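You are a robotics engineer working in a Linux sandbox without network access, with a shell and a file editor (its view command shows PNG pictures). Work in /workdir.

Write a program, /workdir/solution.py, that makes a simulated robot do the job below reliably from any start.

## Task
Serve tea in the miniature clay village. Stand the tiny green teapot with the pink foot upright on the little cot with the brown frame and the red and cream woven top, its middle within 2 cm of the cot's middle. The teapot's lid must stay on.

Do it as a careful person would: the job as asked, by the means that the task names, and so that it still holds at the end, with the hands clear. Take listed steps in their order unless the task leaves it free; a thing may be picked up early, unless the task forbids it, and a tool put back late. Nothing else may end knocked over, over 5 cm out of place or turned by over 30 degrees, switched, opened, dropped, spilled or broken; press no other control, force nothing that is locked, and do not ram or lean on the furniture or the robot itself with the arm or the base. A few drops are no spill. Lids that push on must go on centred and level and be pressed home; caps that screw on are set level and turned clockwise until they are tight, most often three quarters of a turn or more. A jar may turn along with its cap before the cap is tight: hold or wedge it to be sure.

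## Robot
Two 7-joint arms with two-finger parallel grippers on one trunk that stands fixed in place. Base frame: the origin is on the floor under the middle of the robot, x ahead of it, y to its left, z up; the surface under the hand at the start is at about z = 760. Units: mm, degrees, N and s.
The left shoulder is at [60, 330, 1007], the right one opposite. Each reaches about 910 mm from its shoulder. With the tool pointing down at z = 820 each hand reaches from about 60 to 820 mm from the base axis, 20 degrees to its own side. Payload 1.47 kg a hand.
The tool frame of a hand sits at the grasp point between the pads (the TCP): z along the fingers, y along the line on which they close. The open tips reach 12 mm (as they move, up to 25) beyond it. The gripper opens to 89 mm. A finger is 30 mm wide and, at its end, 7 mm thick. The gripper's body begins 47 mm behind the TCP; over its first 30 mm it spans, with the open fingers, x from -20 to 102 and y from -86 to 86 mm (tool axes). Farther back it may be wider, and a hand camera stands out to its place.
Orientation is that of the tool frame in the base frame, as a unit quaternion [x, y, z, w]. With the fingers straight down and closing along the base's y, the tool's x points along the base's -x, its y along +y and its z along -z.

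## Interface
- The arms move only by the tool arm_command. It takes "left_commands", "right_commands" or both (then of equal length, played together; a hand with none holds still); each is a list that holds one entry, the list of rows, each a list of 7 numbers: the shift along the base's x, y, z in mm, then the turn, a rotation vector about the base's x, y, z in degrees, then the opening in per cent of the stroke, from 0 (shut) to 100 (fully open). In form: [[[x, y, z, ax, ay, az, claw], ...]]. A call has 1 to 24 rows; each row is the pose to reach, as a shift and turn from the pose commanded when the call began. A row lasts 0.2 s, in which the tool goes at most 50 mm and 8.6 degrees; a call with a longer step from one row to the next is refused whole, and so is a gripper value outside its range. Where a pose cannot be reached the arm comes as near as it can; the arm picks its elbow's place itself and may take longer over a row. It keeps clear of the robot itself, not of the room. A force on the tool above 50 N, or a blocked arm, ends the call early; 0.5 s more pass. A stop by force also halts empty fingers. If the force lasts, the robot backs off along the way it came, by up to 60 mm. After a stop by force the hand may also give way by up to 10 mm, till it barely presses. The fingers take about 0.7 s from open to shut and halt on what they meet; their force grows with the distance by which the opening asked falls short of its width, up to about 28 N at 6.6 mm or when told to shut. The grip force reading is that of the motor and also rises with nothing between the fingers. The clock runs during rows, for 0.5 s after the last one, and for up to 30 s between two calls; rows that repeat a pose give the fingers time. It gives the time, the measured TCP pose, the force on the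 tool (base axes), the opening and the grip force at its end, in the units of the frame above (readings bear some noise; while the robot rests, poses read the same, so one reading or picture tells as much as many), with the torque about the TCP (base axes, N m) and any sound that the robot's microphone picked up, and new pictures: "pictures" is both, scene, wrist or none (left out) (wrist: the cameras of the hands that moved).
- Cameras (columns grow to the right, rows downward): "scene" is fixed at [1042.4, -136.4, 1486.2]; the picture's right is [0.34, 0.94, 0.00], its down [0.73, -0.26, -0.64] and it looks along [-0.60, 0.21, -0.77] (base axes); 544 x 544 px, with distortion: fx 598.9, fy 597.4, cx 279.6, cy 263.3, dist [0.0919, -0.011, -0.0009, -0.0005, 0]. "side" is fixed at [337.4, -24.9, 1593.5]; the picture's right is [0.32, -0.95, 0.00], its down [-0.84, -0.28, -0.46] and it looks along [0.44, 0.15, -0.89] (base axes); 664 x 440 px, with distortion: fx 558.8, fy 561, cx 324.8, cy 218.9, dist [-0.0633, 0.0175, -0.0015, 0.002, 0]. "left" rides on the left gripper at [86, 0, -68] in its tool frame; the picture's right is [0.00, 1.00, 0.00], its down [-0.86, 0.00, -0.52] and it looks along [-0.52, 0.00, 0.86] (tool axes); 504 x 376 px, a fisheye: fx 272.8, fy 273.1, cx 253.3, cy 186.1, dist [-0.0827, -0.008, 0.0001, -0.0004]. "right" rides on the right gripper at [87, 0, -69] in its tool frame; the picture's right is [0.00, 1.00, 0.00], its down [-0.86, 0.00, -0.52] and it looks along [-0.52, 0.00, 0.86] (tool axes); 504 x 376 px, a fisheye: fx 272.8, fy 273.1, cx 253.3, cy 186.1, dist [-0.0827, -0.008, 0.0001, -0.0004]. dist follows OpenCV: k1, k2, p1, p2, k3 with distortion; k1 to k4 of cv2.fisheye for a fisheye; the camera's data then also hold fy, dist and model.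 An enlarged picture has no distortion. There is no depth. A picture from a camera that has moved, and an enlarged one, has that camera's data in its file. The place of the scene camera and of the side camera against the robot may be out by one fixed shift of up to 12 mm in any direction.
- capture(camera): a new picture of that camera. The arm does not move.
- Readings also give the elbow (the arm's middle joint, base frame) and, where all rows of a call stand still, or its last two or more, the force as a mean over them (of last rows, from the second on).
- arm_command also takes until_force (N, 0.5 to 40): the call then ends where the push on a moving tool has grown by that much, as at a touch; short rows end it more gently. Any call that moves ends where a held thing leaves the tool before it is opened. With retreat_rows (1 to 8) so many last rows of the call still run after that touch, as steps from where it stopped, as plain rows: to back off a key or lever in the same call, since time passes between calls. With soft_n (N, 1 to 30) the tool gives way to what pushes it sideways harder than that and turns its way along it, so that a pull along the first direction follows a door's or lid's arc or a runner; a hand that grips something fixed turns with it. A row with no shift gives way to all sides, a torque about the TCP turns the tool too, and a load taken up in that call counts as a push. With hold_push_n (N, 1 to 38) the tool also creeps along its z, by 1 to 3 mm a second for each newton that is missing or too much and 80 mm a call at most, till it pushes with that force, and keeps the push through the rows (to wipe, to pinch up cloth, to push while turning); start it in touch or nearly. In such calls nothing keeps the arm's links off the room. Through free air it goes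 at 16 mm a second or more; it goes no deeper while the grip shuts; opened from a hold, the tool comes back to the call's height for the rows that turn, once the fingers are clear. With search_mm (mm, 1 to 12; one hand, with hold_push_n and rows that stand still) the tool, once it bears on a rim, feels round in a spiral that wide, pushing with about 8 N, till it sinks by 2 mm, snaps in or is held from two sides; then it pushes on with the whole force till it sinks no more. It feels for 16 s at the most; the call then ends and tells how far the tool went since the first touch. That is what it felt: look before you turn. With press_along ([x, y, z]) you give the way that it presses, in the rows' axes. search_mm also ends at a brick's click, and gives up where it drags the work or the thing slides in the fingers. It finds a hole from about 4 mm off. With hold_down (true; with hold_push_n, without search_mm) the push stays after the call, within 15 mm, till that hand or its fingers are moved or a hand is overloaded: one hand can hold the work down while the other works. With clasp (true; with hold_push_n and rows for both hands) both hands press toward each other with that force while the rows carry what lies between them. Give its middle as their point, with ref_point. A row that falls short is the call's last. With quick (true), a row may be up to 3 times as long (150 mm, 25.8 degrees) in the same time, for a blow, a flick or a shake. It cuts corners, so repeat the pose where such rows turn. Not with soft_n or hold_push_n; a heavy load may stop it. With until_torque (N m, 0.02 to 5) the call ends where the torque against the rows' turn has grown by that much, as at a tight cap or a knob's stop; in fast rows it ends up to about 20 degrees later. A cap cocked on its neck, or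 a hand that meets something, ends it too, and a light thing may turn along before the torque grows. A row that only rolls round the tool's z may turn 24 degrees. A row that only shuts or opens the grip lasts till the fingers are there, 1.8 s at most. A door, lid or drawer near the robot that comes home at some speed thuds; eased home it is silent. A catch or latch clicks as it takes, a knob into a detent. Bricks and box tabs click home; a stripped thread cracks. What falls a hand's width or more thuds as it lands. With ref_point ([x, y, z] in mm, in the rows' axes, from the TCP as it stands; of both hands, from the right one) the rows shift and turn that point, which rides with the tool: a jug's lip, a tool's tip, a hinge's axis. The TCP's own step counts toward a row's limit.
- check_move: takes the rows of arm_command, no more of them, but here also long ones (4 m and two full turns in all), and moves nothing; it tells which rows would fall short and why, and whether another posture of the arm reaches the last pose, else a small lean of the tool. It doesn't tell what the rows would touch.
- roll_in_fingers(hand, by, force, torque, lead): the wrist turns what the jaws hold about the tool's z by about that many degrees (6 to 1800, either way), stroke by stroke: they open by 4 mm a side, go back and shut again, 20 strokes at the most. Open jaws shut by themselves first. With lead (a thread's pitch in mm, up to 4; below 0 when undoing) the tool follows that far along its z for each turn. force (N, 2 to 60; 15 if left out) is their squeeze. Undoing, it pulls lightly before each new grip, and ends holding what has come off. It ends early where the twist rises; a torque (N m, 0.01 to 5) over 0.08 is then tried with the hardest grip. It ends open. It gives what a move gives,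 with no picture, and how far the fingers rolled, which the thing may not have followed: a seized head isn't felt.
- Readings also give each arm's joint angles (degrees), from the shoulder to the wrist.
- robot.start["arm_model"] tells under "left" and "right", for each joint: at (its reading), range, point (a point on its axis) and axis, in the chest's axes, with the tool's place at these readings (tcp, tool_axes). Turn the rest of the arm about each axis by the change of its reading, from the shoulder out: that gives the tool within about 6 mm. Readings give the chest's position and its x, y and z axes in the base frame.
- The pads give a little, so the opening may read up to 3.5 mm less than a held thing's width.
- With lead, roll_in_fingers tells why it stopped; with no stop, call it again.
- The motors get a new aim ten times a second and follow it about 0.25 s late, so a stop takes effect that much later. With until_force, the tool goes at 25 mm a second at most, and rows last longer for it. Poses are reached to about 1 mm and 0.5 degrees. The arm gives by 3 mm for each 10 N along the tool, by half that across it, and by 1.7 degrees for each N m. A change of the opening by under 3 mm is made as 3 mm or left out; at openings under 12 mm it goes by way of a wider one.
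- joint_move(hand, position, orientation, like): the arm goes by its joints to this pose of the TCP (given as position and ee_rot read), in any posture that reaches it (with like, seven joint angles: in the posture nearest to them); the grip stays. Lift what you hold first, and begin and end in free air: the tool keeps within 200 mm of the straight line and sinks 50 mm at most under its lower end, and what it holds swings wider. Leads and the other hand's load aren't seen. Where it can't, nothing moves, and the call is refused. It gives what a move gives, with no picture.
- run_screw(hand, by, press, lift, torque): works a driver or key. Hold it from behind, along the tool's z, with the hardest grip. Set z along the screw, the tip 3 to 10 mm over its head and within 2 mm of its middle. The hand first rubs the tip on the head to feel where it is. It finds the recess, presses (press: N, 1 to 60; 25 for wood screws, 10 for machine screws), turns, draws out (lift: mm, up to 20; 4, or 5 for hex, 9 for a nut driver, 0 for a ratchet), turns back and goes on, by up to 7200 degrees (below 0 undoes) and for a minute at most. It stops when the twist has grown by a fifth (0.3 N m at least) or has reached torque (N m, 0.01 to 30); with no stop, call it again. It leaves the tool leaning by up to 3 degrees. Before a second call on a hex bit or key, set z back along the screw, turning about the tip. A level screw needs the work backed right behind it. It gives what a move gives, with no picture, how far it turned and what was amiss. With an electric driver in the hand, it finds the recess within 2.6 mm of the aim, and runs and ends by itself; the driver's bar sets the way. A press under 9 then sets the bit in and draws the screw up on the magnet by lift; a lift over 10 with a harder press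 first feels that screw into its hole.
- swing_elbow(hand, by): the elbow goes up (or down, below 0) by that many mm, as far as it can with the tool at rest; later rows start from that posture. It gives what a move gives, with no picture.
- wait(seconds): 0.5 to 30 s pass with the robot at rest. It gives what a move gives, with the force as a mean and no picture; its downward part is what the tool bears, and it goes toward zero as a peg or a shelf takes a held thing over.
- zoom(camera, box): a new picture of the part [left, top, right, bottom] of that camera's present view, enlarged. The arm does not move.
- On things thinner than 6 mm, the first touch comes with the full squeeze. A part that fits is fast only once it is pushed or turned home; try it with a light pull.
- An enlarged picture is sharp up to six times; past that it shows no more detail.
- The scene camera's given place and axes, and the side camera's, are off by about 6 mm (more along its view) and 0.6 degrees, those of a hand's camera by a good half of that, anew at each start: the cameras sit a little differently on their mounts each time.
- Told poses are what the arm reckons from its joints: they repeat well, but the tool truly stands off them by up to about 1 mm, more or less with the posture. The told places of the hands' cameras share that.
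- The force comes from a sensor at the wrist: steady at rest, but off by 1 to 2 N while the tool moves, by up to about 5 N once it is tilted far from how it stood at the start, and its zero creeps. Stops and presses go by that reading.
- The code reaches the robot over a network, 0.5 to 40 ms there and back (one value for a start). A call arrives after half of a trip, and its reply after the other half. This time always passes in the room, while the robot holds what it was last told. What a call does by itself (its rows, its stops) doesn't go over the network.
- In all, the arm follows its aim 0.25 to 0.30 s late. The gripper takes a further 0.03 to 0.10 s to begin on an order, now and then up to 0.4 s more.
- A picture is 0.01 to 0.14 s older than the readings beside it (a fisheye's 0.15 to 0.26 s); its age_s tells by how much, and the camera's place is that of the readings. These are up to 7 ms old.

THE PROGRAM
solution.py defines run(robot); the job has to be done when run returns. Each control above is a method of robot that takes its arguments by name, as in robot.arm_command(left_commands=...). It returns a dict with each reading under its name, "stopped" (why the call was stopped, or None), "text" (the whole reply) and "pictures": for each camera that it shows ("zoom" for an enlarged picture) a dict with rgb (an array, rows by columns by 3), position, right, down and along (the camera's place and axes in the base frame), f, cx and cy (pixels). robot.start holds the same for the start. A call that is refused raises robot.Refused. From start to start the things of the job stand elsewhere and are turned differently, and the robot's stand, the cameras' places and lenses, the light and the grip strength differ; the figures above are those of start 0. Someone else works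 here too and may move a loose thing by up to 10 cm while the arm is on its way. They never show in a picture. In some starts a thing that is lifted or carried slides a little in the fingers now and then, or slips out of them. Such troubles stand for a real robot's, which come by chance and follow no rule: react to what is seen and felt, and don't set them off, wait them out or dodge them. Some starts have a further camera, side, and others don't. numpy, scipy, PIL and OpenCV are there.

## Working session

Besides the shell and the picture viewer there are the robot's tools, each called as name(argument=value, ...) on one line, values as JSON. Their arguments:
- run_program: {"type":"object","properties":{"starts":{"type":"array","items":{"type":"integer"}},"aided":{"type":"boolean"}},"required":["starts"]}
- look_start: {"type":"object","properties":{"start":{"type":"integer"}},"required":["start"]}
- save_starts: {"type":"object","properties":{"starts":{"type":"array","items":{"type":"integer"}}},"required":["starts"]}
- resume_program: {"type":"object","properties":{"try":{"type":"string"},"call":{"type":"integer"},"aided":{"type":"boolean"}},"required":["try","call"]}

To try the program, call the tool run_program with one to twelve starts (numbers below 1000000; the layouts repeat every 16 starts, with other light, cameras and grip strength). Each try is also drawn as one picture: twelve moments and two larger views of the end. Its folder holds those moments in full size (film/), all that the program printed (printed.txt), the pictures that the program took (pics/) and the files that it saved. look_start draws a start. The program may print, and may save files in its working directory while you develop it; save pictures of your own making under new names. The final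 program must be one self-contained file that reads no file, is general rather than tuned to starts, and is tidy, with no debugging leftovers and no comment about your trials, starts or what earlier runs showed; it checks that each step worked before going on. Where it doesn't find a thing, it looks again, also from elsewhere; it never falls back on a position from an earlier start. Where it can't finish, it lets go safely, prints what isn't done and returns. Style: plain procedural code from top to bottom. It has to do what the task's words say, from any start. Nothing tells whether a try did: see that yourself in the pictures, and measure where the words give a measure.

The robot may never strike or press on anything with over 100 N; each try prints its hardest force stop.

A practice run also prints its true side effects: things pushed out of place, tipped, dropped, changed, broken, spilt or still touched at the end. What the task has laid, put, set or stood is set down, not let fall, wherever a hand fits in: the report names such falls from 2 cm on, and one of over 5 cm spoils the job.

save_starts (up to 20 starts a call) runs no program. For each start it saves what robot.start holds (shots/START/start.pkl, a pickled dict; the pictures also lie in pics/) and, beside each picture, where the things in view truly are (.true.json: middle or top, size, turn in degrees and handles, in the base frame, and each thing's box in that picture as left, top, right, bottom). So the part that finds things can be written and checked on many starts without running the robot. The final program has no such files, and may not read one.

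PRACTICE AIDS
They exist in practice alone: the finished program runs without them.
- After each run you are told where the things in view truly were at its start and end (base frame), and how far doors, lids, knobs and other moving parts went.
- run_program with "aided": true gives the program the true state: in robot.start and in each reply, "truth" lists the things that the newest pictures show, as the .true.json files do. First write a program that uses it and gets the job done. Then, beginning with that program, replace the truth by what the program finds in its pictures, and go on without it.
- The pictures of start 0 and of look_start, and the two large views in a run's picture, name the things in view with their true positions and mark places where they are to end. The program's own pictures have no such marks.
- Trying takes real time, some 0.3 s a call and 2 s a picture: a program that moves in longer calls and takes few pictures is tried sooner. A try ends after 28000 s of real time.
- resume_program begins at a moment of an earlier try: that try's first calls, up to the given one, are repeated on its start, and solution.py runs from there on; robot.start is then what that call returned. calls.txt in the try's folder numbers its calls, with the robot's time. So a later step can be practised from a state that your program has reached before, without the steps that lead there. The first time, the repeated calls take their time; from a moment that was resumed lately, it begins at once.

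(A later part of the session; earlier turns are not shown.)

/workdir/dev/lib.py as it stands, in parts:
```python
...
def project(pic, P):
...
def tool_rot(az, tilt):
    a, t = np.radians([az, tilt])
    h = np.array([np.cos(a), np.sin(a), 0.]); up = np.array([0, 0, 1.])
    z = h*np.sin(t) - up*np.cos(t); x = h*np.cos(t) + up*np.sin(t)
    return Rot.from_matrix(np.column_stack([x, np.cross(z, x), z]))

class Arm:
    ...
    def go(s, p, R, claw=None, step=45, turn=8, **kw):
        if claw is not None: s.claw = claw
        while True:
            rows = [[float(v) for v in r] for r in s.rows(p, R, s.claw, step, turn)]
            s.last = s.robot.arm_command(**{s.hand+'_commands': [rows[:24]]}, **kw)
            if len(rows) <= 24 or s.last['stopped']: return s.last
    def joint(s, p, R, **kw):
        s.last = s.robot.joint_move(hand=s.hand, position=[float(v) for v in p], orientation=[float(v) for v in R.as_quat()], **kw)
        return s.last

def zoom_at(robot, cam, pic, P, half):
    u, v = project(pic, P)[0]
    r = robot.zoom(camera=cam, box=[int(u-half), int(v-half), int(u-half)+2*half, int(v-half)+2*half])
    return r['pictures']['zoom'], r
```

View /workdir/pics/v.png

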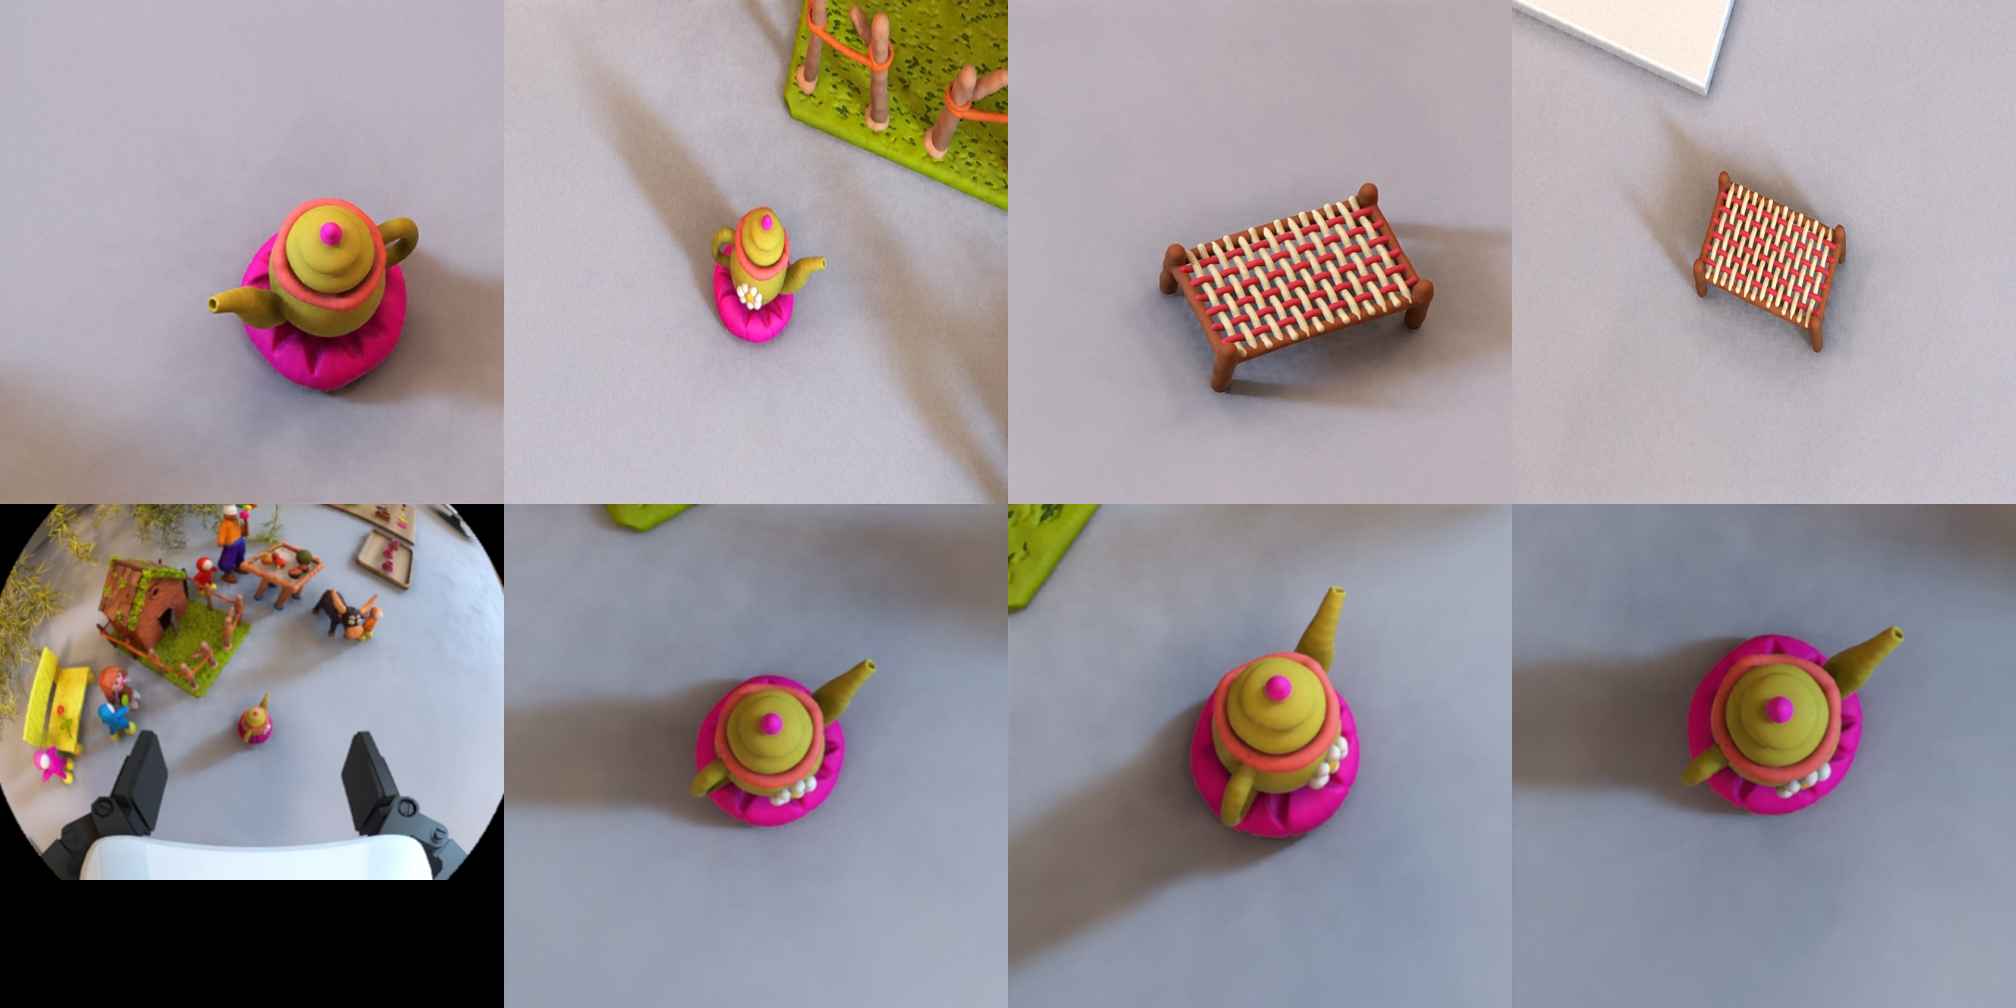

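```bash
cd /workdir; cat dev/lib.py > solution.py; cat >> solution.py <<'EOF'

def low_rot(az, tilt):
    return tool_rot(az, tilt) * Rot.from_euler('z', 180, degrees=True)

def run(robot):
    st = robot.start
    T = np.array([803., -16, 776]); C = np.array([680., 161, 772])
    out = {}
    A = Arm(robot, 'right'); L = Arm(robot, 'left')
    def shot(name, P, half):
        pic = robot.capture(camera='right')['pictures']['right']
        out[name+'_w'] = pic
        out[name], _ = zoom_at(robot, 'right', pic, P, half)
    R = low_rot(4, 35)
    A.go([600, -60, 900], R, pictures='none')
    r = A.go([700, -24, 805], R, pictures='none'); print(r['right_position'], r['right_ee_rot'], r['stopped'])
    shot('t0', T, 32)
    R = low_rot(60, 35)
    A.go([620, 0, 830], low_rot(30, 35), pictures='none')
    r = A.go([620, 60, 805], R, pictures='none'); print(r['right_position'], r['right_ee_rot'], r['stopped'])
    shot('c0', C, 50)
    A.go([560, -120, 830], low_rot(60, 35), pictures='none')
    r = A.go([560, -120, 805], low_rot(60, 35), pictures='none'); print(r['right_position'], r['right_ee_rot'], r['stopped'])
    # left fingers seen from the side
    F = np.array([620., -10, 810])
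    L.joint([560, 150, 950], tool_rot(-30, 30))
    RL = tool_rot(-30, 45)
    for claw in (100, 45, 18, 0):
        r = L.go(F, RL, claw, pictures='none'); r = L.go(F, RL, claw, pictures='wrist')
        print(claw, r['left_position'], r['left_ee_rot'], r['left_grip_width'])
        out[f'own{claw}'] = r['pictures']['left']; out[f'pose{claw}'] = (r['left_position'], r['left_ee_rot'], r['left_grip_width'])
        shot(f'f{claw}', F, 70)
    A.go([480, -250, 950], low_rot(30, 10), pictures='none')
    for tilt in (45, 0):
      for claw in (45, 18):
        RL = tool_rot(-30, tilt)
        L.go([620, 0, 810], RL, claw, pictures='none'); L.go([620, 0, 798], RL, claw, pictures='none')
        r = L.go([620, 0, 775], RL, claw, step=1.2, until_force=2, pictures='none')
        print(tilt, claw, r['left_position'], r['left_force'], r['left_grip_width'], r['stopped'])
        r = robot.wait(seconds=0.5); L.last = r; print('   ', r['left_position'], r['left_force'])
    L.go([620, 0, 850], RL, claw, pictures='none')
    pickle.dump(out, open('views.pkl', 'wb'))
EOF
```

```text
(no output)
```

run_program(starts=[0])

```text
start 0: the program ran to its end; ended at 52 s after 45 calls; force stops 0; side effects: none; picture: runs/003_start0/film.png
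truly, at the start (base frame, mm): clay teapot middle [804.0, -18.0, 771.0], turned -86.0 degrees; clay cot top [680.0, 161.0, 775.0], turned -90.0 degrees; clay charpai cot middle [680.0, 161.0, 770.0], turned -90.0 degrees; orange clay figurine middle [762.0, -133.0, 779.0], turned -90.0 degrees; clay ox middle [789.0, -127.0, 787.0], turned -90.0 degrees; clay teacup with pressed-on saucer middle [762.0, -254.0, 769.0], turned -78.0 degrees
truly, at the end (base frame, mm): clay teapot middle [804.0, -18.0, 771.0], turned -86.0 degrees; clay cot top [680.0, 161.0, 775.0], turned -90.0 degrees; clay charpai cot middle [680.0, 161.0, 770.0], turned -90.0 degrees; clay teapot lid middle [803.0, -16.0, 786.0], turned -86.0 degrees; orange clay figurine middle [762.0, -133.0, 779.0], turned -90.0 degrees; clay ox middle [789.0, -127.0, 787.0], turned -90.0 degrees; clay watermelon half middle [833.0, -126.0, 800.0], turned -90.0 degrees; clay watermelon half middle [830.0, -136.0, 800.0], turned -90.0 degrees; clay watermelon middle [834.0, -148.0, 804.0], turned -90.0 degrees; clay strawberry middle [848.0, -129.0, 801.0], turned -90.0 degrees; clay fruit cart middle [846.0, -139.0, 780.0], turned -90.0 degrees; blue clay figurine middle [885.0, 34.0, 782.0], turned -90.0 degrees; clay orange middle [859.0, -128.0, 803.0], turned -90.0 degrees; clay apple middle [855.0, -137.0, 802.0], turned -90.0 degrees; clay doll middle [894.0, 17.0, 784.0], turned -90.0 degrees; clay house door middle [900.0, -53.0, 773.0], turned to 38.0 degrees (shut 0.0, open 100.0)
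truly, parts that move: clay house door turns from 0 (shut) to 100 (open) degrees: 38 at the start, 38 to 38 on the way, 38 at the end
[700.7, -24.1, 804.5] [-0.035, 0.953, 0.01, 0.3] None
[620.4, 59.7, 805.4] [-0.477, 0.825, 0.152, 0.261] None
[560.0, -119.7, 805.5] [-0.477, 0.825, 0.151, 0.261] None
100 [619.8, -10.9, 809.2] [0.893, -0.24, 0.368, 0.099] 88.8
45 [619.9, -9.9, 809.8] [0.892, -0.238, 0.372, 0.098] 40.3
18 [619.7, -10.0, 809.7] [0.892, -0.238, 0.372, 0.098] 16.3
0 [619.8, -10.4, 810.0] [0.891, -0.242, 0.371, 0.102] 0.0
45 45 [619.9, 0.2, 788.0] [-0.2, 0.6, 1.7] 40.0 stopped in row 12 (left hand): the force on the tool changed by as much as was asked; the commanded pose now lies on the row's line, as far along as the tool got
    [619.9, 0.2, 788.1] [-0.4, 0.7, 1.3]
45 18 [619.9, 0.1, 788.4] [-0.3, 0.7, 1.3] 15.9 stopped in row 10 (left hand): the force on the tool changed by as much as was asked; the commanded pose now lies on the row's line, as far along as the tool got
    [619.9, 0.1, 788.4] [-0.3, 0.6, 1.3]
0 45 [619.8, -0.1, 784.2] [0.1, 0.0, 0.3] 40.0 stopped in row 14 (left hand): the force on the tool changed by as much as was asked; the commanded pose now lies on the row's line, as far along as the tool got
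    [619.9, -0.1, 784.3] [0.2, 0.0, 0.3]
0 18 [620.3, -0.3, 785.5] [0.1, 0.1, 0.5] 15.9 stopped in row 14 (left hand): the force on the tool changed by as much as was asked; the commanded pose now lies on the row's line, as far along as the tool got
    [620.4, -0.4, 785.5] [0.0, 0.2, 0.1]
```

```bash
cd /workdir; python3 -c "
import pickle,cv2,numpy as np,sys
sys.path.insert(0,'dev')
from lib import *
o=pickle.load(open('runs/003_start0/views.pkl','rb'))
def f(k):
    im=o[k]['rgb'][:,:,::-1].copy()
    return np.pad(im,((0,504-im.shape[0]),(0,0),(0,0)))
a=f('t0')
for z in range(760,796,5):
    u=project(o['t0'],[[803,-16+d,z] for d in (-25,25)])
    cv2.line(a,tuple(u[0].astype(int)),tuple(u[1].astype(int)),(255,255,255),1); cv2.putText(a,str(z),tuple(u[0].astype(int)),0,.4,(0,0,0))
for d in (-20,-15,-12,-8,0,8,12,15,20):
    u=project(o['t0'],[[803,-16+d,z] for z in (755,797)])
    cv2.line(a,tuple(u[0].astype(int)),tuple(u[1].astype(int)),(255,255,255),1); cv2.putText(a,str(d),tuple(u[0].astype(int)),0,.4,(0,0,0))
print(o['t0']['position'])
cv2.imwrite('pics/v.png',np.vstack([np.hstack([a,f('t0'),f('c0'),f('t0_w')]),np.hstack([f(k) for k in ['f100','f18','own45','own18']])]))
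"
```

```text
[589.9 -31.7 812.4]
```

View /workdir/pics/v.png

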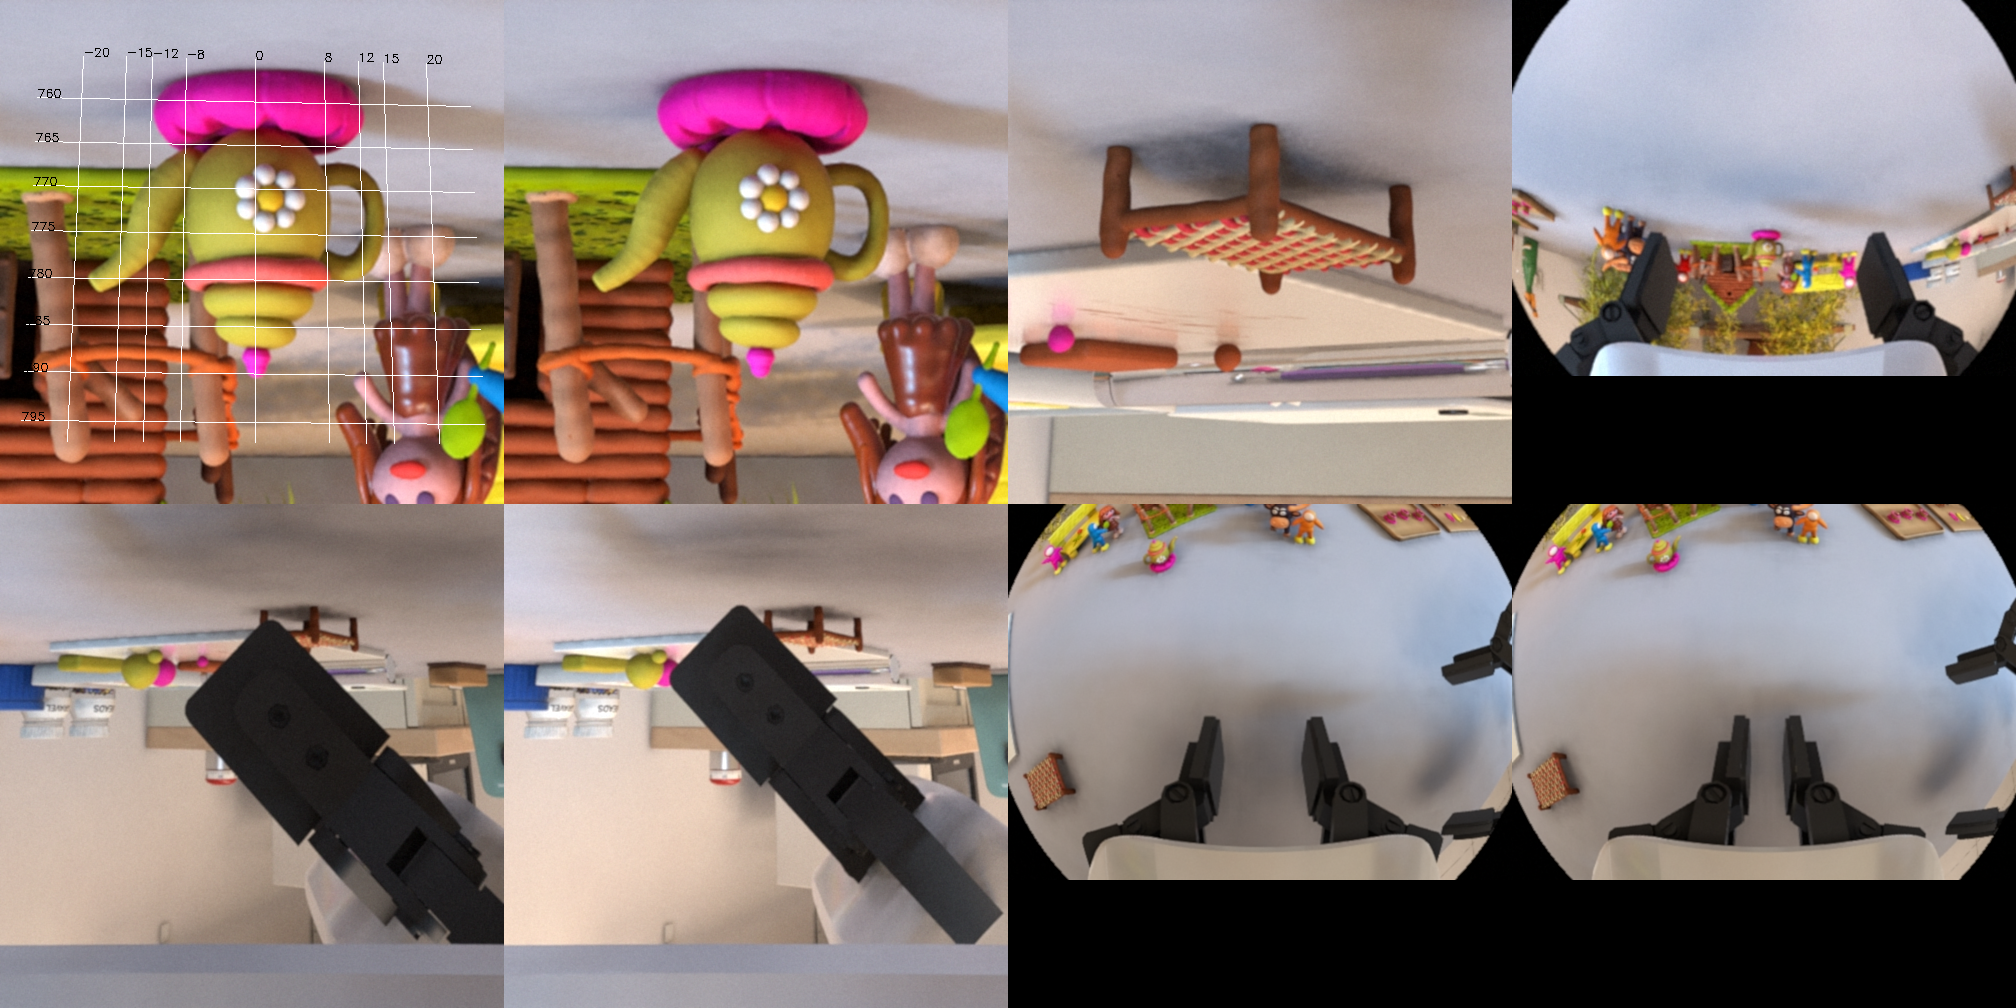

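```bash
cd /workdir; cat > dev/reach.py <<'EOF'
import numpy as np, pickle, sys
sys.path.insert(0,'dev')
from lib import *
s=pickle.load(open('shots/0/start.pkl','rb'))
m=s['arm_model']['left']; P=np.array(m['point']); A=np.array(m['axis'])
def perp(v,a): return v-a*(v@a)
print(np.linalg.norm(perp(P[3]-P[1],A[3])),np.linalg.norm(perp(P[5]-P[3],A[3])), np.linalg.norm(perp(P[5]-np.array(m['tcp']),A[6])), (P[5]-np.array(m['tcp']))@A[6])
def need(hand,xy,az,tilt,zc=768):
    R=tool_rot(az,tilt); tcp=np.array([*xy,zc])-R.apply([-15,0,25])
    S=np.array([60,330 if hand=='left' else -330,1007.]); z=R.apply([0,0,1])
    d=tcp-247*z-S; al=d@z; pe=np.linalg.norm(d-al*z)
    return np.hypot(al,pe-76)
for xy in [(804,-18),(804,-68),(804,32),(854,-68),(754,-68),(730,143),(680,294),(680,-115)]:
  for hand in ('left','right'):
    out=[]
    for tilt in (30,35,40,45,50,55,60):
        ok=[az for az in range(-120,121) if need(hand,xy,az,tilt)<640]
        out.append(f'{tilt}:[{min(ok)},{max(ok)}]' if ok else f'{tilt}:-')
    print(xy,hand,*out)
print(need('left',(804,-17),-86,50,774-15*.766-25*.64))
EOF
python3 dev/reach.py
```

```text
297.71464479780514 351.22614785549985 75.96200690655314 246.81699
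(804, -18) left 30:[-44,-6] 35:[-59,9] 40:[-66,16] 45:[-70,20] 50:[-73,23] 55:[-75,25] 60:[-76,26]
(804, -18) right 30:[-12,58] 35:[-21,66] 40:[-26,71] 45:[-29,74] 50:[-31,76] 55:[-32,78] 60:[-33,78]
(804, -68) left 30:- 35:[-31,-26] 40:[-54,-3] 45:[-62,5] 50:[-67,10] 55:[-70,13] 60:[-71,15]
(804, -68) right 30:[-28,67] 35:[-34,72] 40:[-37,76] 45:[-39,78] 50:[-40,79] 55:[-41,80] 60:[-41,80]
(804, 32) left 30:[-61,17] 35:[-68,25] 40:[-73,29] 45:[-76,32] 50:[-77,34] 55:[-78,35] 60:[-79,35]
(804, 32) right 30:[21,31] 35:[-3,55] 40:[-12,63] 45:[-17,69] 50:[-20,72] 55:[-22,74] 60:[-23,75]
(854, -68) left 30:- 35:- 40:- 45:- 50:- 55:- 60:-
(854, -68) right 30:- 35:[-2,38] 40:[-14,50] 45:[-20,56] 50:[-24,60] 55:[-26,63] 60:[-28,64]
(754, -68) left 30:[-70,10] 35:[-77,17] 40:[-81,22] 45:[-84,24] 50:[-86,26] 55:[-87,27] 60:[-87,28]
(754, -68) right 30:[-52,93] 35:[-53,94] 40:[-53,95] 45:[-53,95] 50:[-53,94] 55:[-53,94] 60:[-52,93]
(730, 143) left 30:[-109,78] 35:[-107,76] 40:[-105,74] 45:[-104,72] 50:[-102,71] 55:[-101,69] 60:[-99,68]
(730, 143) right 30:[14,56] 35:[1,70] 40:[-6,77] 45:[-11,81] 50:[-13,84] 55:[-15,86] 60:[-16,87]
(680, 294) left 30:[-120,120] 35:[-120,119] 40:[-119,113] 45:[-115,108] 50:[-111,104] 55:[-108,101] 60:[-105,98]
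(680, 294) right 30:- 35:- 40:- 45:- 50:- 55:[29,61] 60:[22,68]
(680, -115) left 30:[-98,26] 35:[-100,29] 40:[-102,31] 45:[-103,32] 50:[-103,32] 55:[-103,32] 60:[-103,32]
(680, -115) right 30:[-93,120] 35:[-88,120] 40:[-84,120] 45:[-81,119] 50:[-78,116] 55:[-76,114] 60:[-74,112]
675.8970771202144
```

save_starts(starts=[16,17,18,19,20,21,22,23,24,25,26,27,28,29,30,31,32,33,34,35])

```text
shots/16: start.pkl, pics/000_scene.true.json, pics/000_right.true.json, pics/000_left.true.json, pics/000_side.true.json
shots/17: start.pkl, pics/000_scene.true.json, pics/000_right.true.json, pics/000_left.true.json, pics/000_side.true.json
shots/18: start.pkl, pics/000_scene.true.json, pics/000_right.true.json, pics/000_left.true.json, pics/000_side.true.json
shots/19: start.pkl, pics/000_scene.true.json, pics/000_right.true.json, pics/000_left.true.json, pics/000_side.true.json
shots/20: start.pkl, pics/000_scene.true.json, pics/000_right.true.json, pics/000_left.true.json, pics/000_side.true.json
shots/21: start.pkl, pics/000_scene.true.json, pics/000_right.true.json, pics/000_left.true.json, pics/000_side.true.json
shots/22: start.pkl, pics/000_scene.true.json, pics/000_right.true.json, pics/000_left.true.json, pics/000_side.true.json
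shots/23: start.pkl, pics/000_scene.true.json, pics/000_right.true.json, pics/000_left.true.json, pics/000_side.true.json
shots/24: start.pkl, pics/000_scene.true.json, pics/000_right.true.json, pics/000_left.true.json, pics/000_side.true.json
shots/25: start.pkl, pics/000_scene.true.json, pics/000_right.true.json, pics/000_left.true.json, pics/000_side.true.json
shots/26: start.pkl, pics/000_scene.true.json, pics/000_right.true.json, pics/000_left.true.json, pics/000_side.true.json
shots/27: start.pkl, pics/000_scene.true.json, pics/000_right.true.json, pics/000_left.true.json, pics/000_side.true.json
shots/28: start.pkl, pics/000_scene.true.json, pics/000_right.true.json, pics/000_left.true.json, pics/000_side.true.json
shots/29: start.pkl, pics/000_scene.true.json, pics/000_right.true.json, pics/000_left.true.json, pics/000_side.true.json
shots/30: start.pkl, pics/000_scene.true.json, pics/000_right.true.json, pics/000_left.true.json, pics/000_side.true.json
shots/31: start.pkl, pics/000_scene.true.json, pics/000_right.true.json, pics/000_left.true.json, pics/000_side.true.json
shots/32: start.pkl, pics/000_scene.true.json, pics/000_right.true.json, pics/000_left.true.json, pics/000_side.true.json
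shots/33: start.pkl, pics/000_scene.true.json, pics/000_right.true.json, pics/000_left.true.json, pics/000_side.true.json
shots/34: start.pkl, pics/000_scene.true.json, pics/000_right.true.json, pics/000_left.true.json, pics/000_side.true.json
shots/35: start.pkl, pics/000_scene.true.json, pics/000_right.true.json, pics/000_left.true.json, pics/000_side.true.json
```

save_starts(starts=[36,37,38,39,40,41,42,43,44,45,46,47,48,49,50,51,52,53,54,55])

```text
shots/36: start.pkl, pics/000_scene.true.json, pics/000_right.true.json, pics/000_left.true.json, pics/000_side.true.json
shots/37: start.pkl, pics/000_scene.true.json, pics/000_right.true.json, pics/000_left.true.json, pics/000_side.true.json
shots/38: start.pkl, pics/000_scene.true.json, pics/000_right.true.json, pics/000_left.true.json, pics/000_side.true.json
shots/39: start.pkl, pics/000_scene.true.json, pics/000_right.true.json, pics/000_left.true.json, pics/000_side.true.json
shots/40: start.pkl, pics/000_scene.true.json, pics/000_right.true.json, pics/000_left.true.json, pics/000_side.true.json
shots/41: start.pkl, pics/000_scene.true.json, pics/000_right.true.json, pics/000_left.true.json, pics/000_side.true.json
shots/42: start.pkl, pics/000_scene.true.json, pics/000_right.true.json, pics/000_left.true.json, pics/000_side.true.json
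shots/43: start.pkl, pics/000_scene.true.json, pics/000_right.true.json, pics/000_left.true.json, pics/000_side.true.json
shots/44: start.pkl, pics/000_scene.true.json, pics/000_right.true.json, pics/000_left.true.json, pics/000_side.true.json
shots/45: start.pkl, pics/000_scene.true.json, pics/000_right.true.json, pics/000_left.true.json, pics/000_side.true.json
shots/46: start.pkl, pics/000_scene.true.json, pics/000_right.true.json, pics/000_left.true.json, pics/000_side.true.json
shots/47: start.pkl, pics/000_scene.true.json, pics/000_right.true.json, pics/000_left.true.json, pics/000_side.true.json
shots/48: start.pkl, pics/000_scene.true.json, pics/000_right.true.json, pics/000_left.true.json, pics/000_side.true.json
shots/49: start.pkl, pics/000_scene.true.json, pics/000_right.true.json, pics/000_left.true.json, pics/000_side.true.json
shots/50: start.pkl, pics/000_scene.true.json, pics/000_right.true.json, pics/000_left.true.json, pics/000_side.true.json
shots/51: start.pkl, pics/000_scene.true.json, pics/000_right.true.json, pics/000_left.true.json, pics/000_side.true.json
shots/52: start.pkl, pics/000_scene.true.json, pics/000_right.true.json, pics/000_left.true.json, pics/000_side.true.json
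shots/53: start.pkl, pics/000_scene.true.json, pics/000_right.true.json, pics/000_left.true.json, pics/000_side.true.json
shots/54: start.pkl, pics/000_scene.true.json, pics/000_right.true.json, pics/000_left.true.json, pics/000_side.true.json
shots/55: start.pkl, pics/000_scene.true.json, pics/000_right.true.json, pics/000_left.true.json, pics/000_side.true.json
```

save_starts(starts=[56,57,58,59,60,61,62,63,64,65,66,67,68,69,70,71,72,73,74,75])

```text
shots/56: start.pkl, pics/000_scene.true.json, pics/000_right.true.json, pics/000_left.true.json, pics/000_side.true.json
shots/57: start.pkl, pics/000_scene.true.json, pics/000_right.true.json, pics/000_left.true.json, pics/000_side.true.json
shots/58: start.pkl, pics/000_scene.true.json, pics/000_right.true.json, pics/000_left.true.json, pics/000_side.true.json
shots/59: start.pkl, pics/000_scene.true.json, pics/000_right.true.json, pics/000_left.true.json, pics/000_side.true.json
shots/60: start.pkl, pics/000_scene.true.json, pics/000_right.true.json, pics/000_left.true.json, pics/000_side.true.json
shots/61: start.pkl, pics/000_scene.true.json, pics/000_right.true.json, pics/000_left.true.json, pics/000_side.true.json
shots/62: start.pkl, pics/000_scene.true.json, pics/000_right.true.json, pics/000_left.true.json, pics/000_side.true.json
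shots/63: start.pkl, pics/000_scene.true.json, pics/000_right.true.json, pics/000_left.true.json, pics/000_side.true.json
shots/64: start.pkl, pics/000_scene.true.json, pics/000_right.true.json, pics/000_left.true.json, pics/000_side.true.json
shots/65: start.pkl, pics/000_scene.true.json, pics/000_right.true.json, pics/000_left.true.json, pics/000_side.true.json
shots/66: start.pkl, pics/000_scene.true.json, pics/000_right.true.json, pics/000_left.true.json, pics/000_side.true.json
shots/67: start.pkl, pics/000_scene.true.json, pics/000_right.true.json, pics/000_left.true.json, pics/000_side.true.json
shots/68: start.pkl, pics/000_scene.true.json, pics/000_right.true.json, pics/000_left.true.json, pics/000_side.true.json
shots/69: start.pkl, pics/000_scene.true.json, pics/000_right.true.json, pics/000_left.true.json, pics/000_side.true.json
shots/70: start.pkl, pics/000_scene.true.json, pics/000_right.true.json, pics/000_left.true.json, pics/000_side.true.json
shots/71: start.pkl, pics/000_scene.true.json, pics/000_right.true.json, pics/000_left.true.json, pics/000_side.true.json
shots/72: start.pkl, pics/000_scene.true.json, pics/000_right.true.json, pics/000_left.true.json, pics/000_side.true.json
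shots/73: start.pkl, pics/000_scene.true.json, pics/000_right.true.json, pics/000_left.true.json, pics/000_side.true.json
shots/74: start.pkl, pics/000_scene.true.json, pics/000_right.true.json, pics/000_left.true.json, pics/000_side.true.json
shots/75: start.pkl, pics/000_scene.true.json, pics/000_right.true.json, pics/000_left.true.json, pics/000_side.true.json
```

save_starts(starts=[76,77,78,79,80,81,82,83,84,85,86,87,88,89,90,91,92,93,94,95])

```text
shots/76: start.pkl, pics/000_scene.true.json, pics/000_right.true.json, pics/000_left.true.json, pics/000_side.true.json
shots/77: start.pkl, pics/000_scene.true.json, pics/000_right.true.json, pics/000_left.true.json, pics/000_side.true.json
shots/78: start.pkl, pics/000_scene.true.json, pics/000_right.true.json, pics/000_left.true.json, pics/000_side.true.json
shots/79: start.pkl, pics/000_scene.true.json, pics/000_right.true.json, pics/000_left.true.json, pics/000_side.true.json
shots/80: start.pkl, pics/000_scene.true.json, pics/000_right.true.json, pics/000_left.true.json, pics/000_side.true.json
shots/81: start.pkl, pics/000_scene.true.json, pics/000_right.true.json, pics/000_left.true.json, pics/000_side.true.json
shots/82: start.pkl, pics/000_scene.true.json, pics/000_right.true.json, pics/000_left.true.json, pics/000_side.true.json
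shots/83: start.pkl, pics/000_scene.true.json, pics/000_right.true.json, pics/000_left.true.json, pics/000_side.true.json
shots/84: start.pkl, pics/000_scene.true.json, pics/000_right.true.json, pics/000_left.true.json, pics/000_side.true.json
shots/85: start.pkl, pics/000_scene.true.json, pics/000_right.true.json, pics/000_left.true.json, pics/000_side.true.json
shots/86: start.pkl, pics/000_scene.true.json, pics/000_right.true.json, pics/000_left.true.json, pics/000_side.true.json
shots/87: start.pkl, pics/000_scene.true.json, pics/000_right.true.json, pics/000_left.true.json, pics/000_side.true.json
shots/88: start.pkl, pics/000_scene.true.json, pics/000_right.true.json, pics/000_left.true.json, pics/000_side.true.json
shots/89: start.pkl, pics/000_scene.true.json, pics/000_right.true.json, pics/000_left.true.json, pics/000_side.true.json
shots/90: start.pkl, pics/000_scene.true.json, pics/000_right.true.json, pics/000_left.true.json, pics/000_side.true.json
shots/91: start.pkl, pics/000_scene.true.json, pics/000_right.true.json, pics/000_left.true.json, pics/000_side.true.json
shots/92: start.pkl, pics/000_scene.true.json, pics/000_right.true.json, pics/000_left.true.json, pics/000_side.true.json
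shots/93: start.pkl, pics/000_scene.true.json, pics/000_right.true.json, pics/000_left.true.json, pics/000_side.true.json
shots/94: start.pkl, pics/000_scene.true.json, pics/000_right.true.json, pics/000_left.true.json, pics/000_side.true.json
shots/95: start.pkl, pics/000_scene.true.json, pics/000_right.true.json, pics/000_left.true.json, pics/000_side.true.json
```

```bash
cd /workdir; cat > dev/data.py <<'EOF'
import pickle, json, glob, numpy as np
def load(i):
    s=pickle.load(open(f'/workdir/shots/{i}/start.pkl','rb'))
    th=json.load(open(f'/workdir/shots/{i}/pics/000_scene.true.json'))['things']
    T=[t for t in th if t['name']=='clay teapot'][0]; C=[t for t in th if t['name']=='clay charpai cot'][0]
    return s,np.array(T['centre'])+[-1,2,0],np.array(C['centre']),T['yaw'],C['yaw']
EOF
python3 -c "
import sys; sys.path.insert(0,'dev')
from data import *; from lib import *
tiles=[]; W=[]
for i in range(96):
    s,T,C,ty,cy=load(i)
    s0,T0,C0,_,_=load(i%16)
    if not (np.allclose(T,T0) and np.allclose(C,C0) and ty==-86 and cy==-90): print('differs',i,T,C,ty,cy)
    if 'side' not in s['pictures']: print('no side',i)
    p=s['pictures']['scene']; row=[]
    for P in (T,C):
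        u=project(p,P)[0]; row.append(cv2.getRectSubPix(p['rgb'],(64,64),tuple(map(float,u))))
    t=np.hstack(row)[:,:,::-1].copy(); cv2.putText(t,str(i),(2,10),0,.35,(0,0,0)); tiles.append(t)
    W.append(cv2.resize(s['pictures']['left']['rgb'][150:,100:400,::-1],(128,96),interpolation=cv2.INTER_AREA))
cv2.imwrite('pics/v.png',np.vstack([np.hstack(tiles[k:k+16]) for k in range(0,96,16)]+[np.hstack(W[k:k+16]) for k in range(0,96,16)]))
print({tuple(load(i)[0]['pictures'][c]['rgb'].shape for c in ('scene','left','right'))+(load(i)[0]['pictures']['left']['f'],load(i)[0]['pictures']['left']['model']) for i in range(96)})
"
```

```text
Traceback (most recent call last):
  File "<string>", line 6, in <module>
    s,T,C,ty,cy=load(i)
                ~~~~^^^
  File "/workdir/dev/data.py", line 5, in load
    T=[t for t in th if t['name']=='clay teapot'][0]; C=[t for t in th if t['name']=='clay charpai cot'][0]
                                                        ~~~~~~~~~~~~~~~~~~~~~~~~~~~~~~~~~~~~~~~~~~~~~~~~^^^
IndexError: list index out of range
```

View /workdir/pics/v.png

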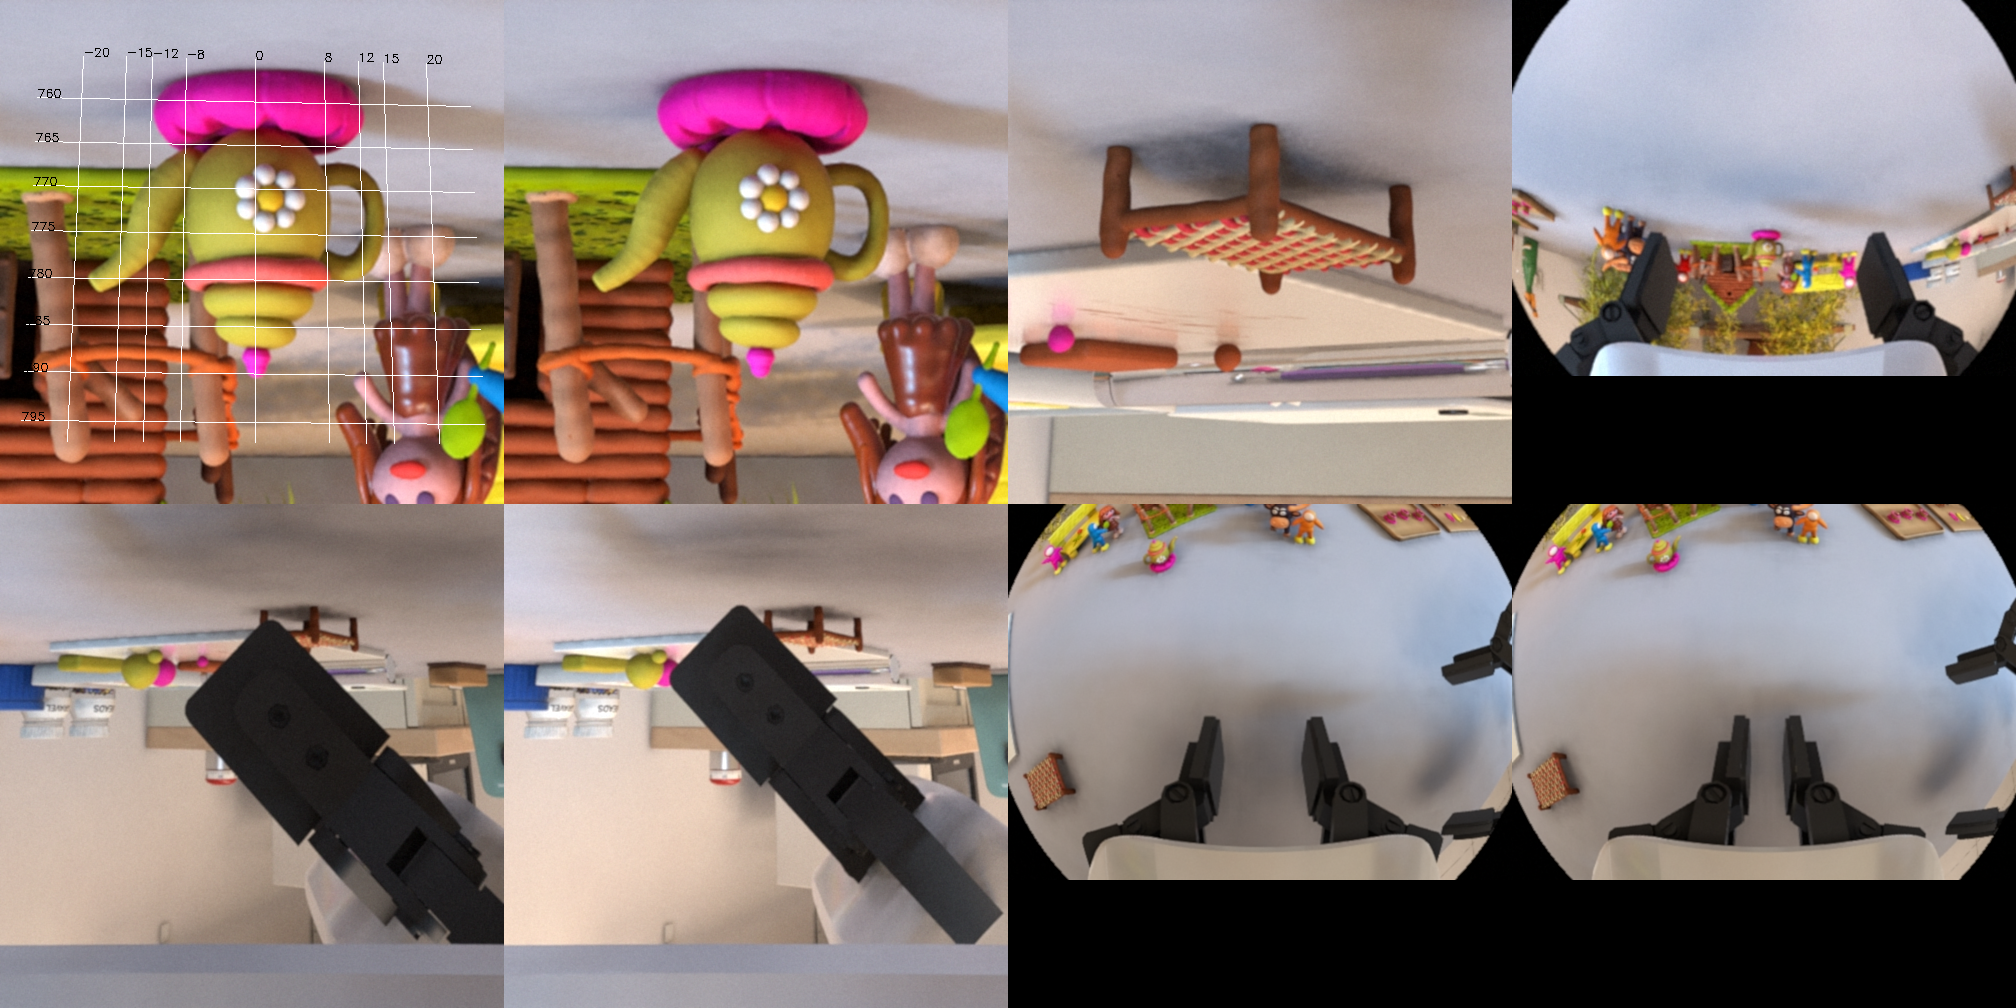

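```bash
cd /workdir; cat > dev/data.py <<'EOF'
import pickle, json, glob, numpy as np
def load(i):
    s=pickle.load(open(f'/workdir/shots/{i}/start.pkl','rb'))
    th=[t for f in glob.glob(f'/workdir/shots/{i}/pics/*.true.json') for t in json.load(open(f))['things']]
    T=[t for t in th if t['name']=='clay teapot'][0]; C=[t for t in th if t['name']=='clay cot'][0]
    return s,np.array(T['centre'])+[-1,2,0],np.array(C['top']),T['yaw'],C['yaw']
EOF
python3 -c "
import sys; sys.path.insert(0,'dev')
from data import *; from lib import *
tiles=[]; W=[]
for i in range(96):
    s,T,C,ty,cy=load(i)
    s0,T0,C0,_,_=load(i%16)
    if not (np.allclose(T,T0) and np.allclose(C,C0) and ty==-86 and cy==-90): print('differs',i,T,C,ty,cy)
    if 'side' not in s['pictures']: print('no side',i)
    p=s['pictures']['scene']; row=[]
    for P in (T,C):
        u=project(p,P)[0]; row.append(cv2.getRectSubPix(p['rgb'],(64,64),tuple(map(float,u))))
    t=np.hstack(row)[:,:,::-1].copy(); cv2.putText(t,str(i),(2,10),0,.35,(0,0,0)); tiles.append(t)
    W.append(cv2.resize(s['pictures']['left']['rgb'][150:,100:400,::-1],(128,96),interpolation=cv2.INTER_AREA))
cv2.imwrite('pics/v.png',np.vstack([np.hstack(tiles[k:k+16]) for k in range(0,96,16)]+[np.hstack(W[k:k+16]) for k in range(0,96,16)]))
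print({tuple(load(i)[0]['pictures'][c]['rgb'].shape for c in ('scene','left','right'))+(load(i)[0]['pictures']['left']['model'],) for i in range(96)})
f=[load(i)[0]['pictures']['left']['f'] for i in range(96)]; print(min(f),max(f))
"
```

```text
{((544, 544, 3), (376, 504, 3), (376, 504, 3), 'fisheye')}
272.8 272.8
```

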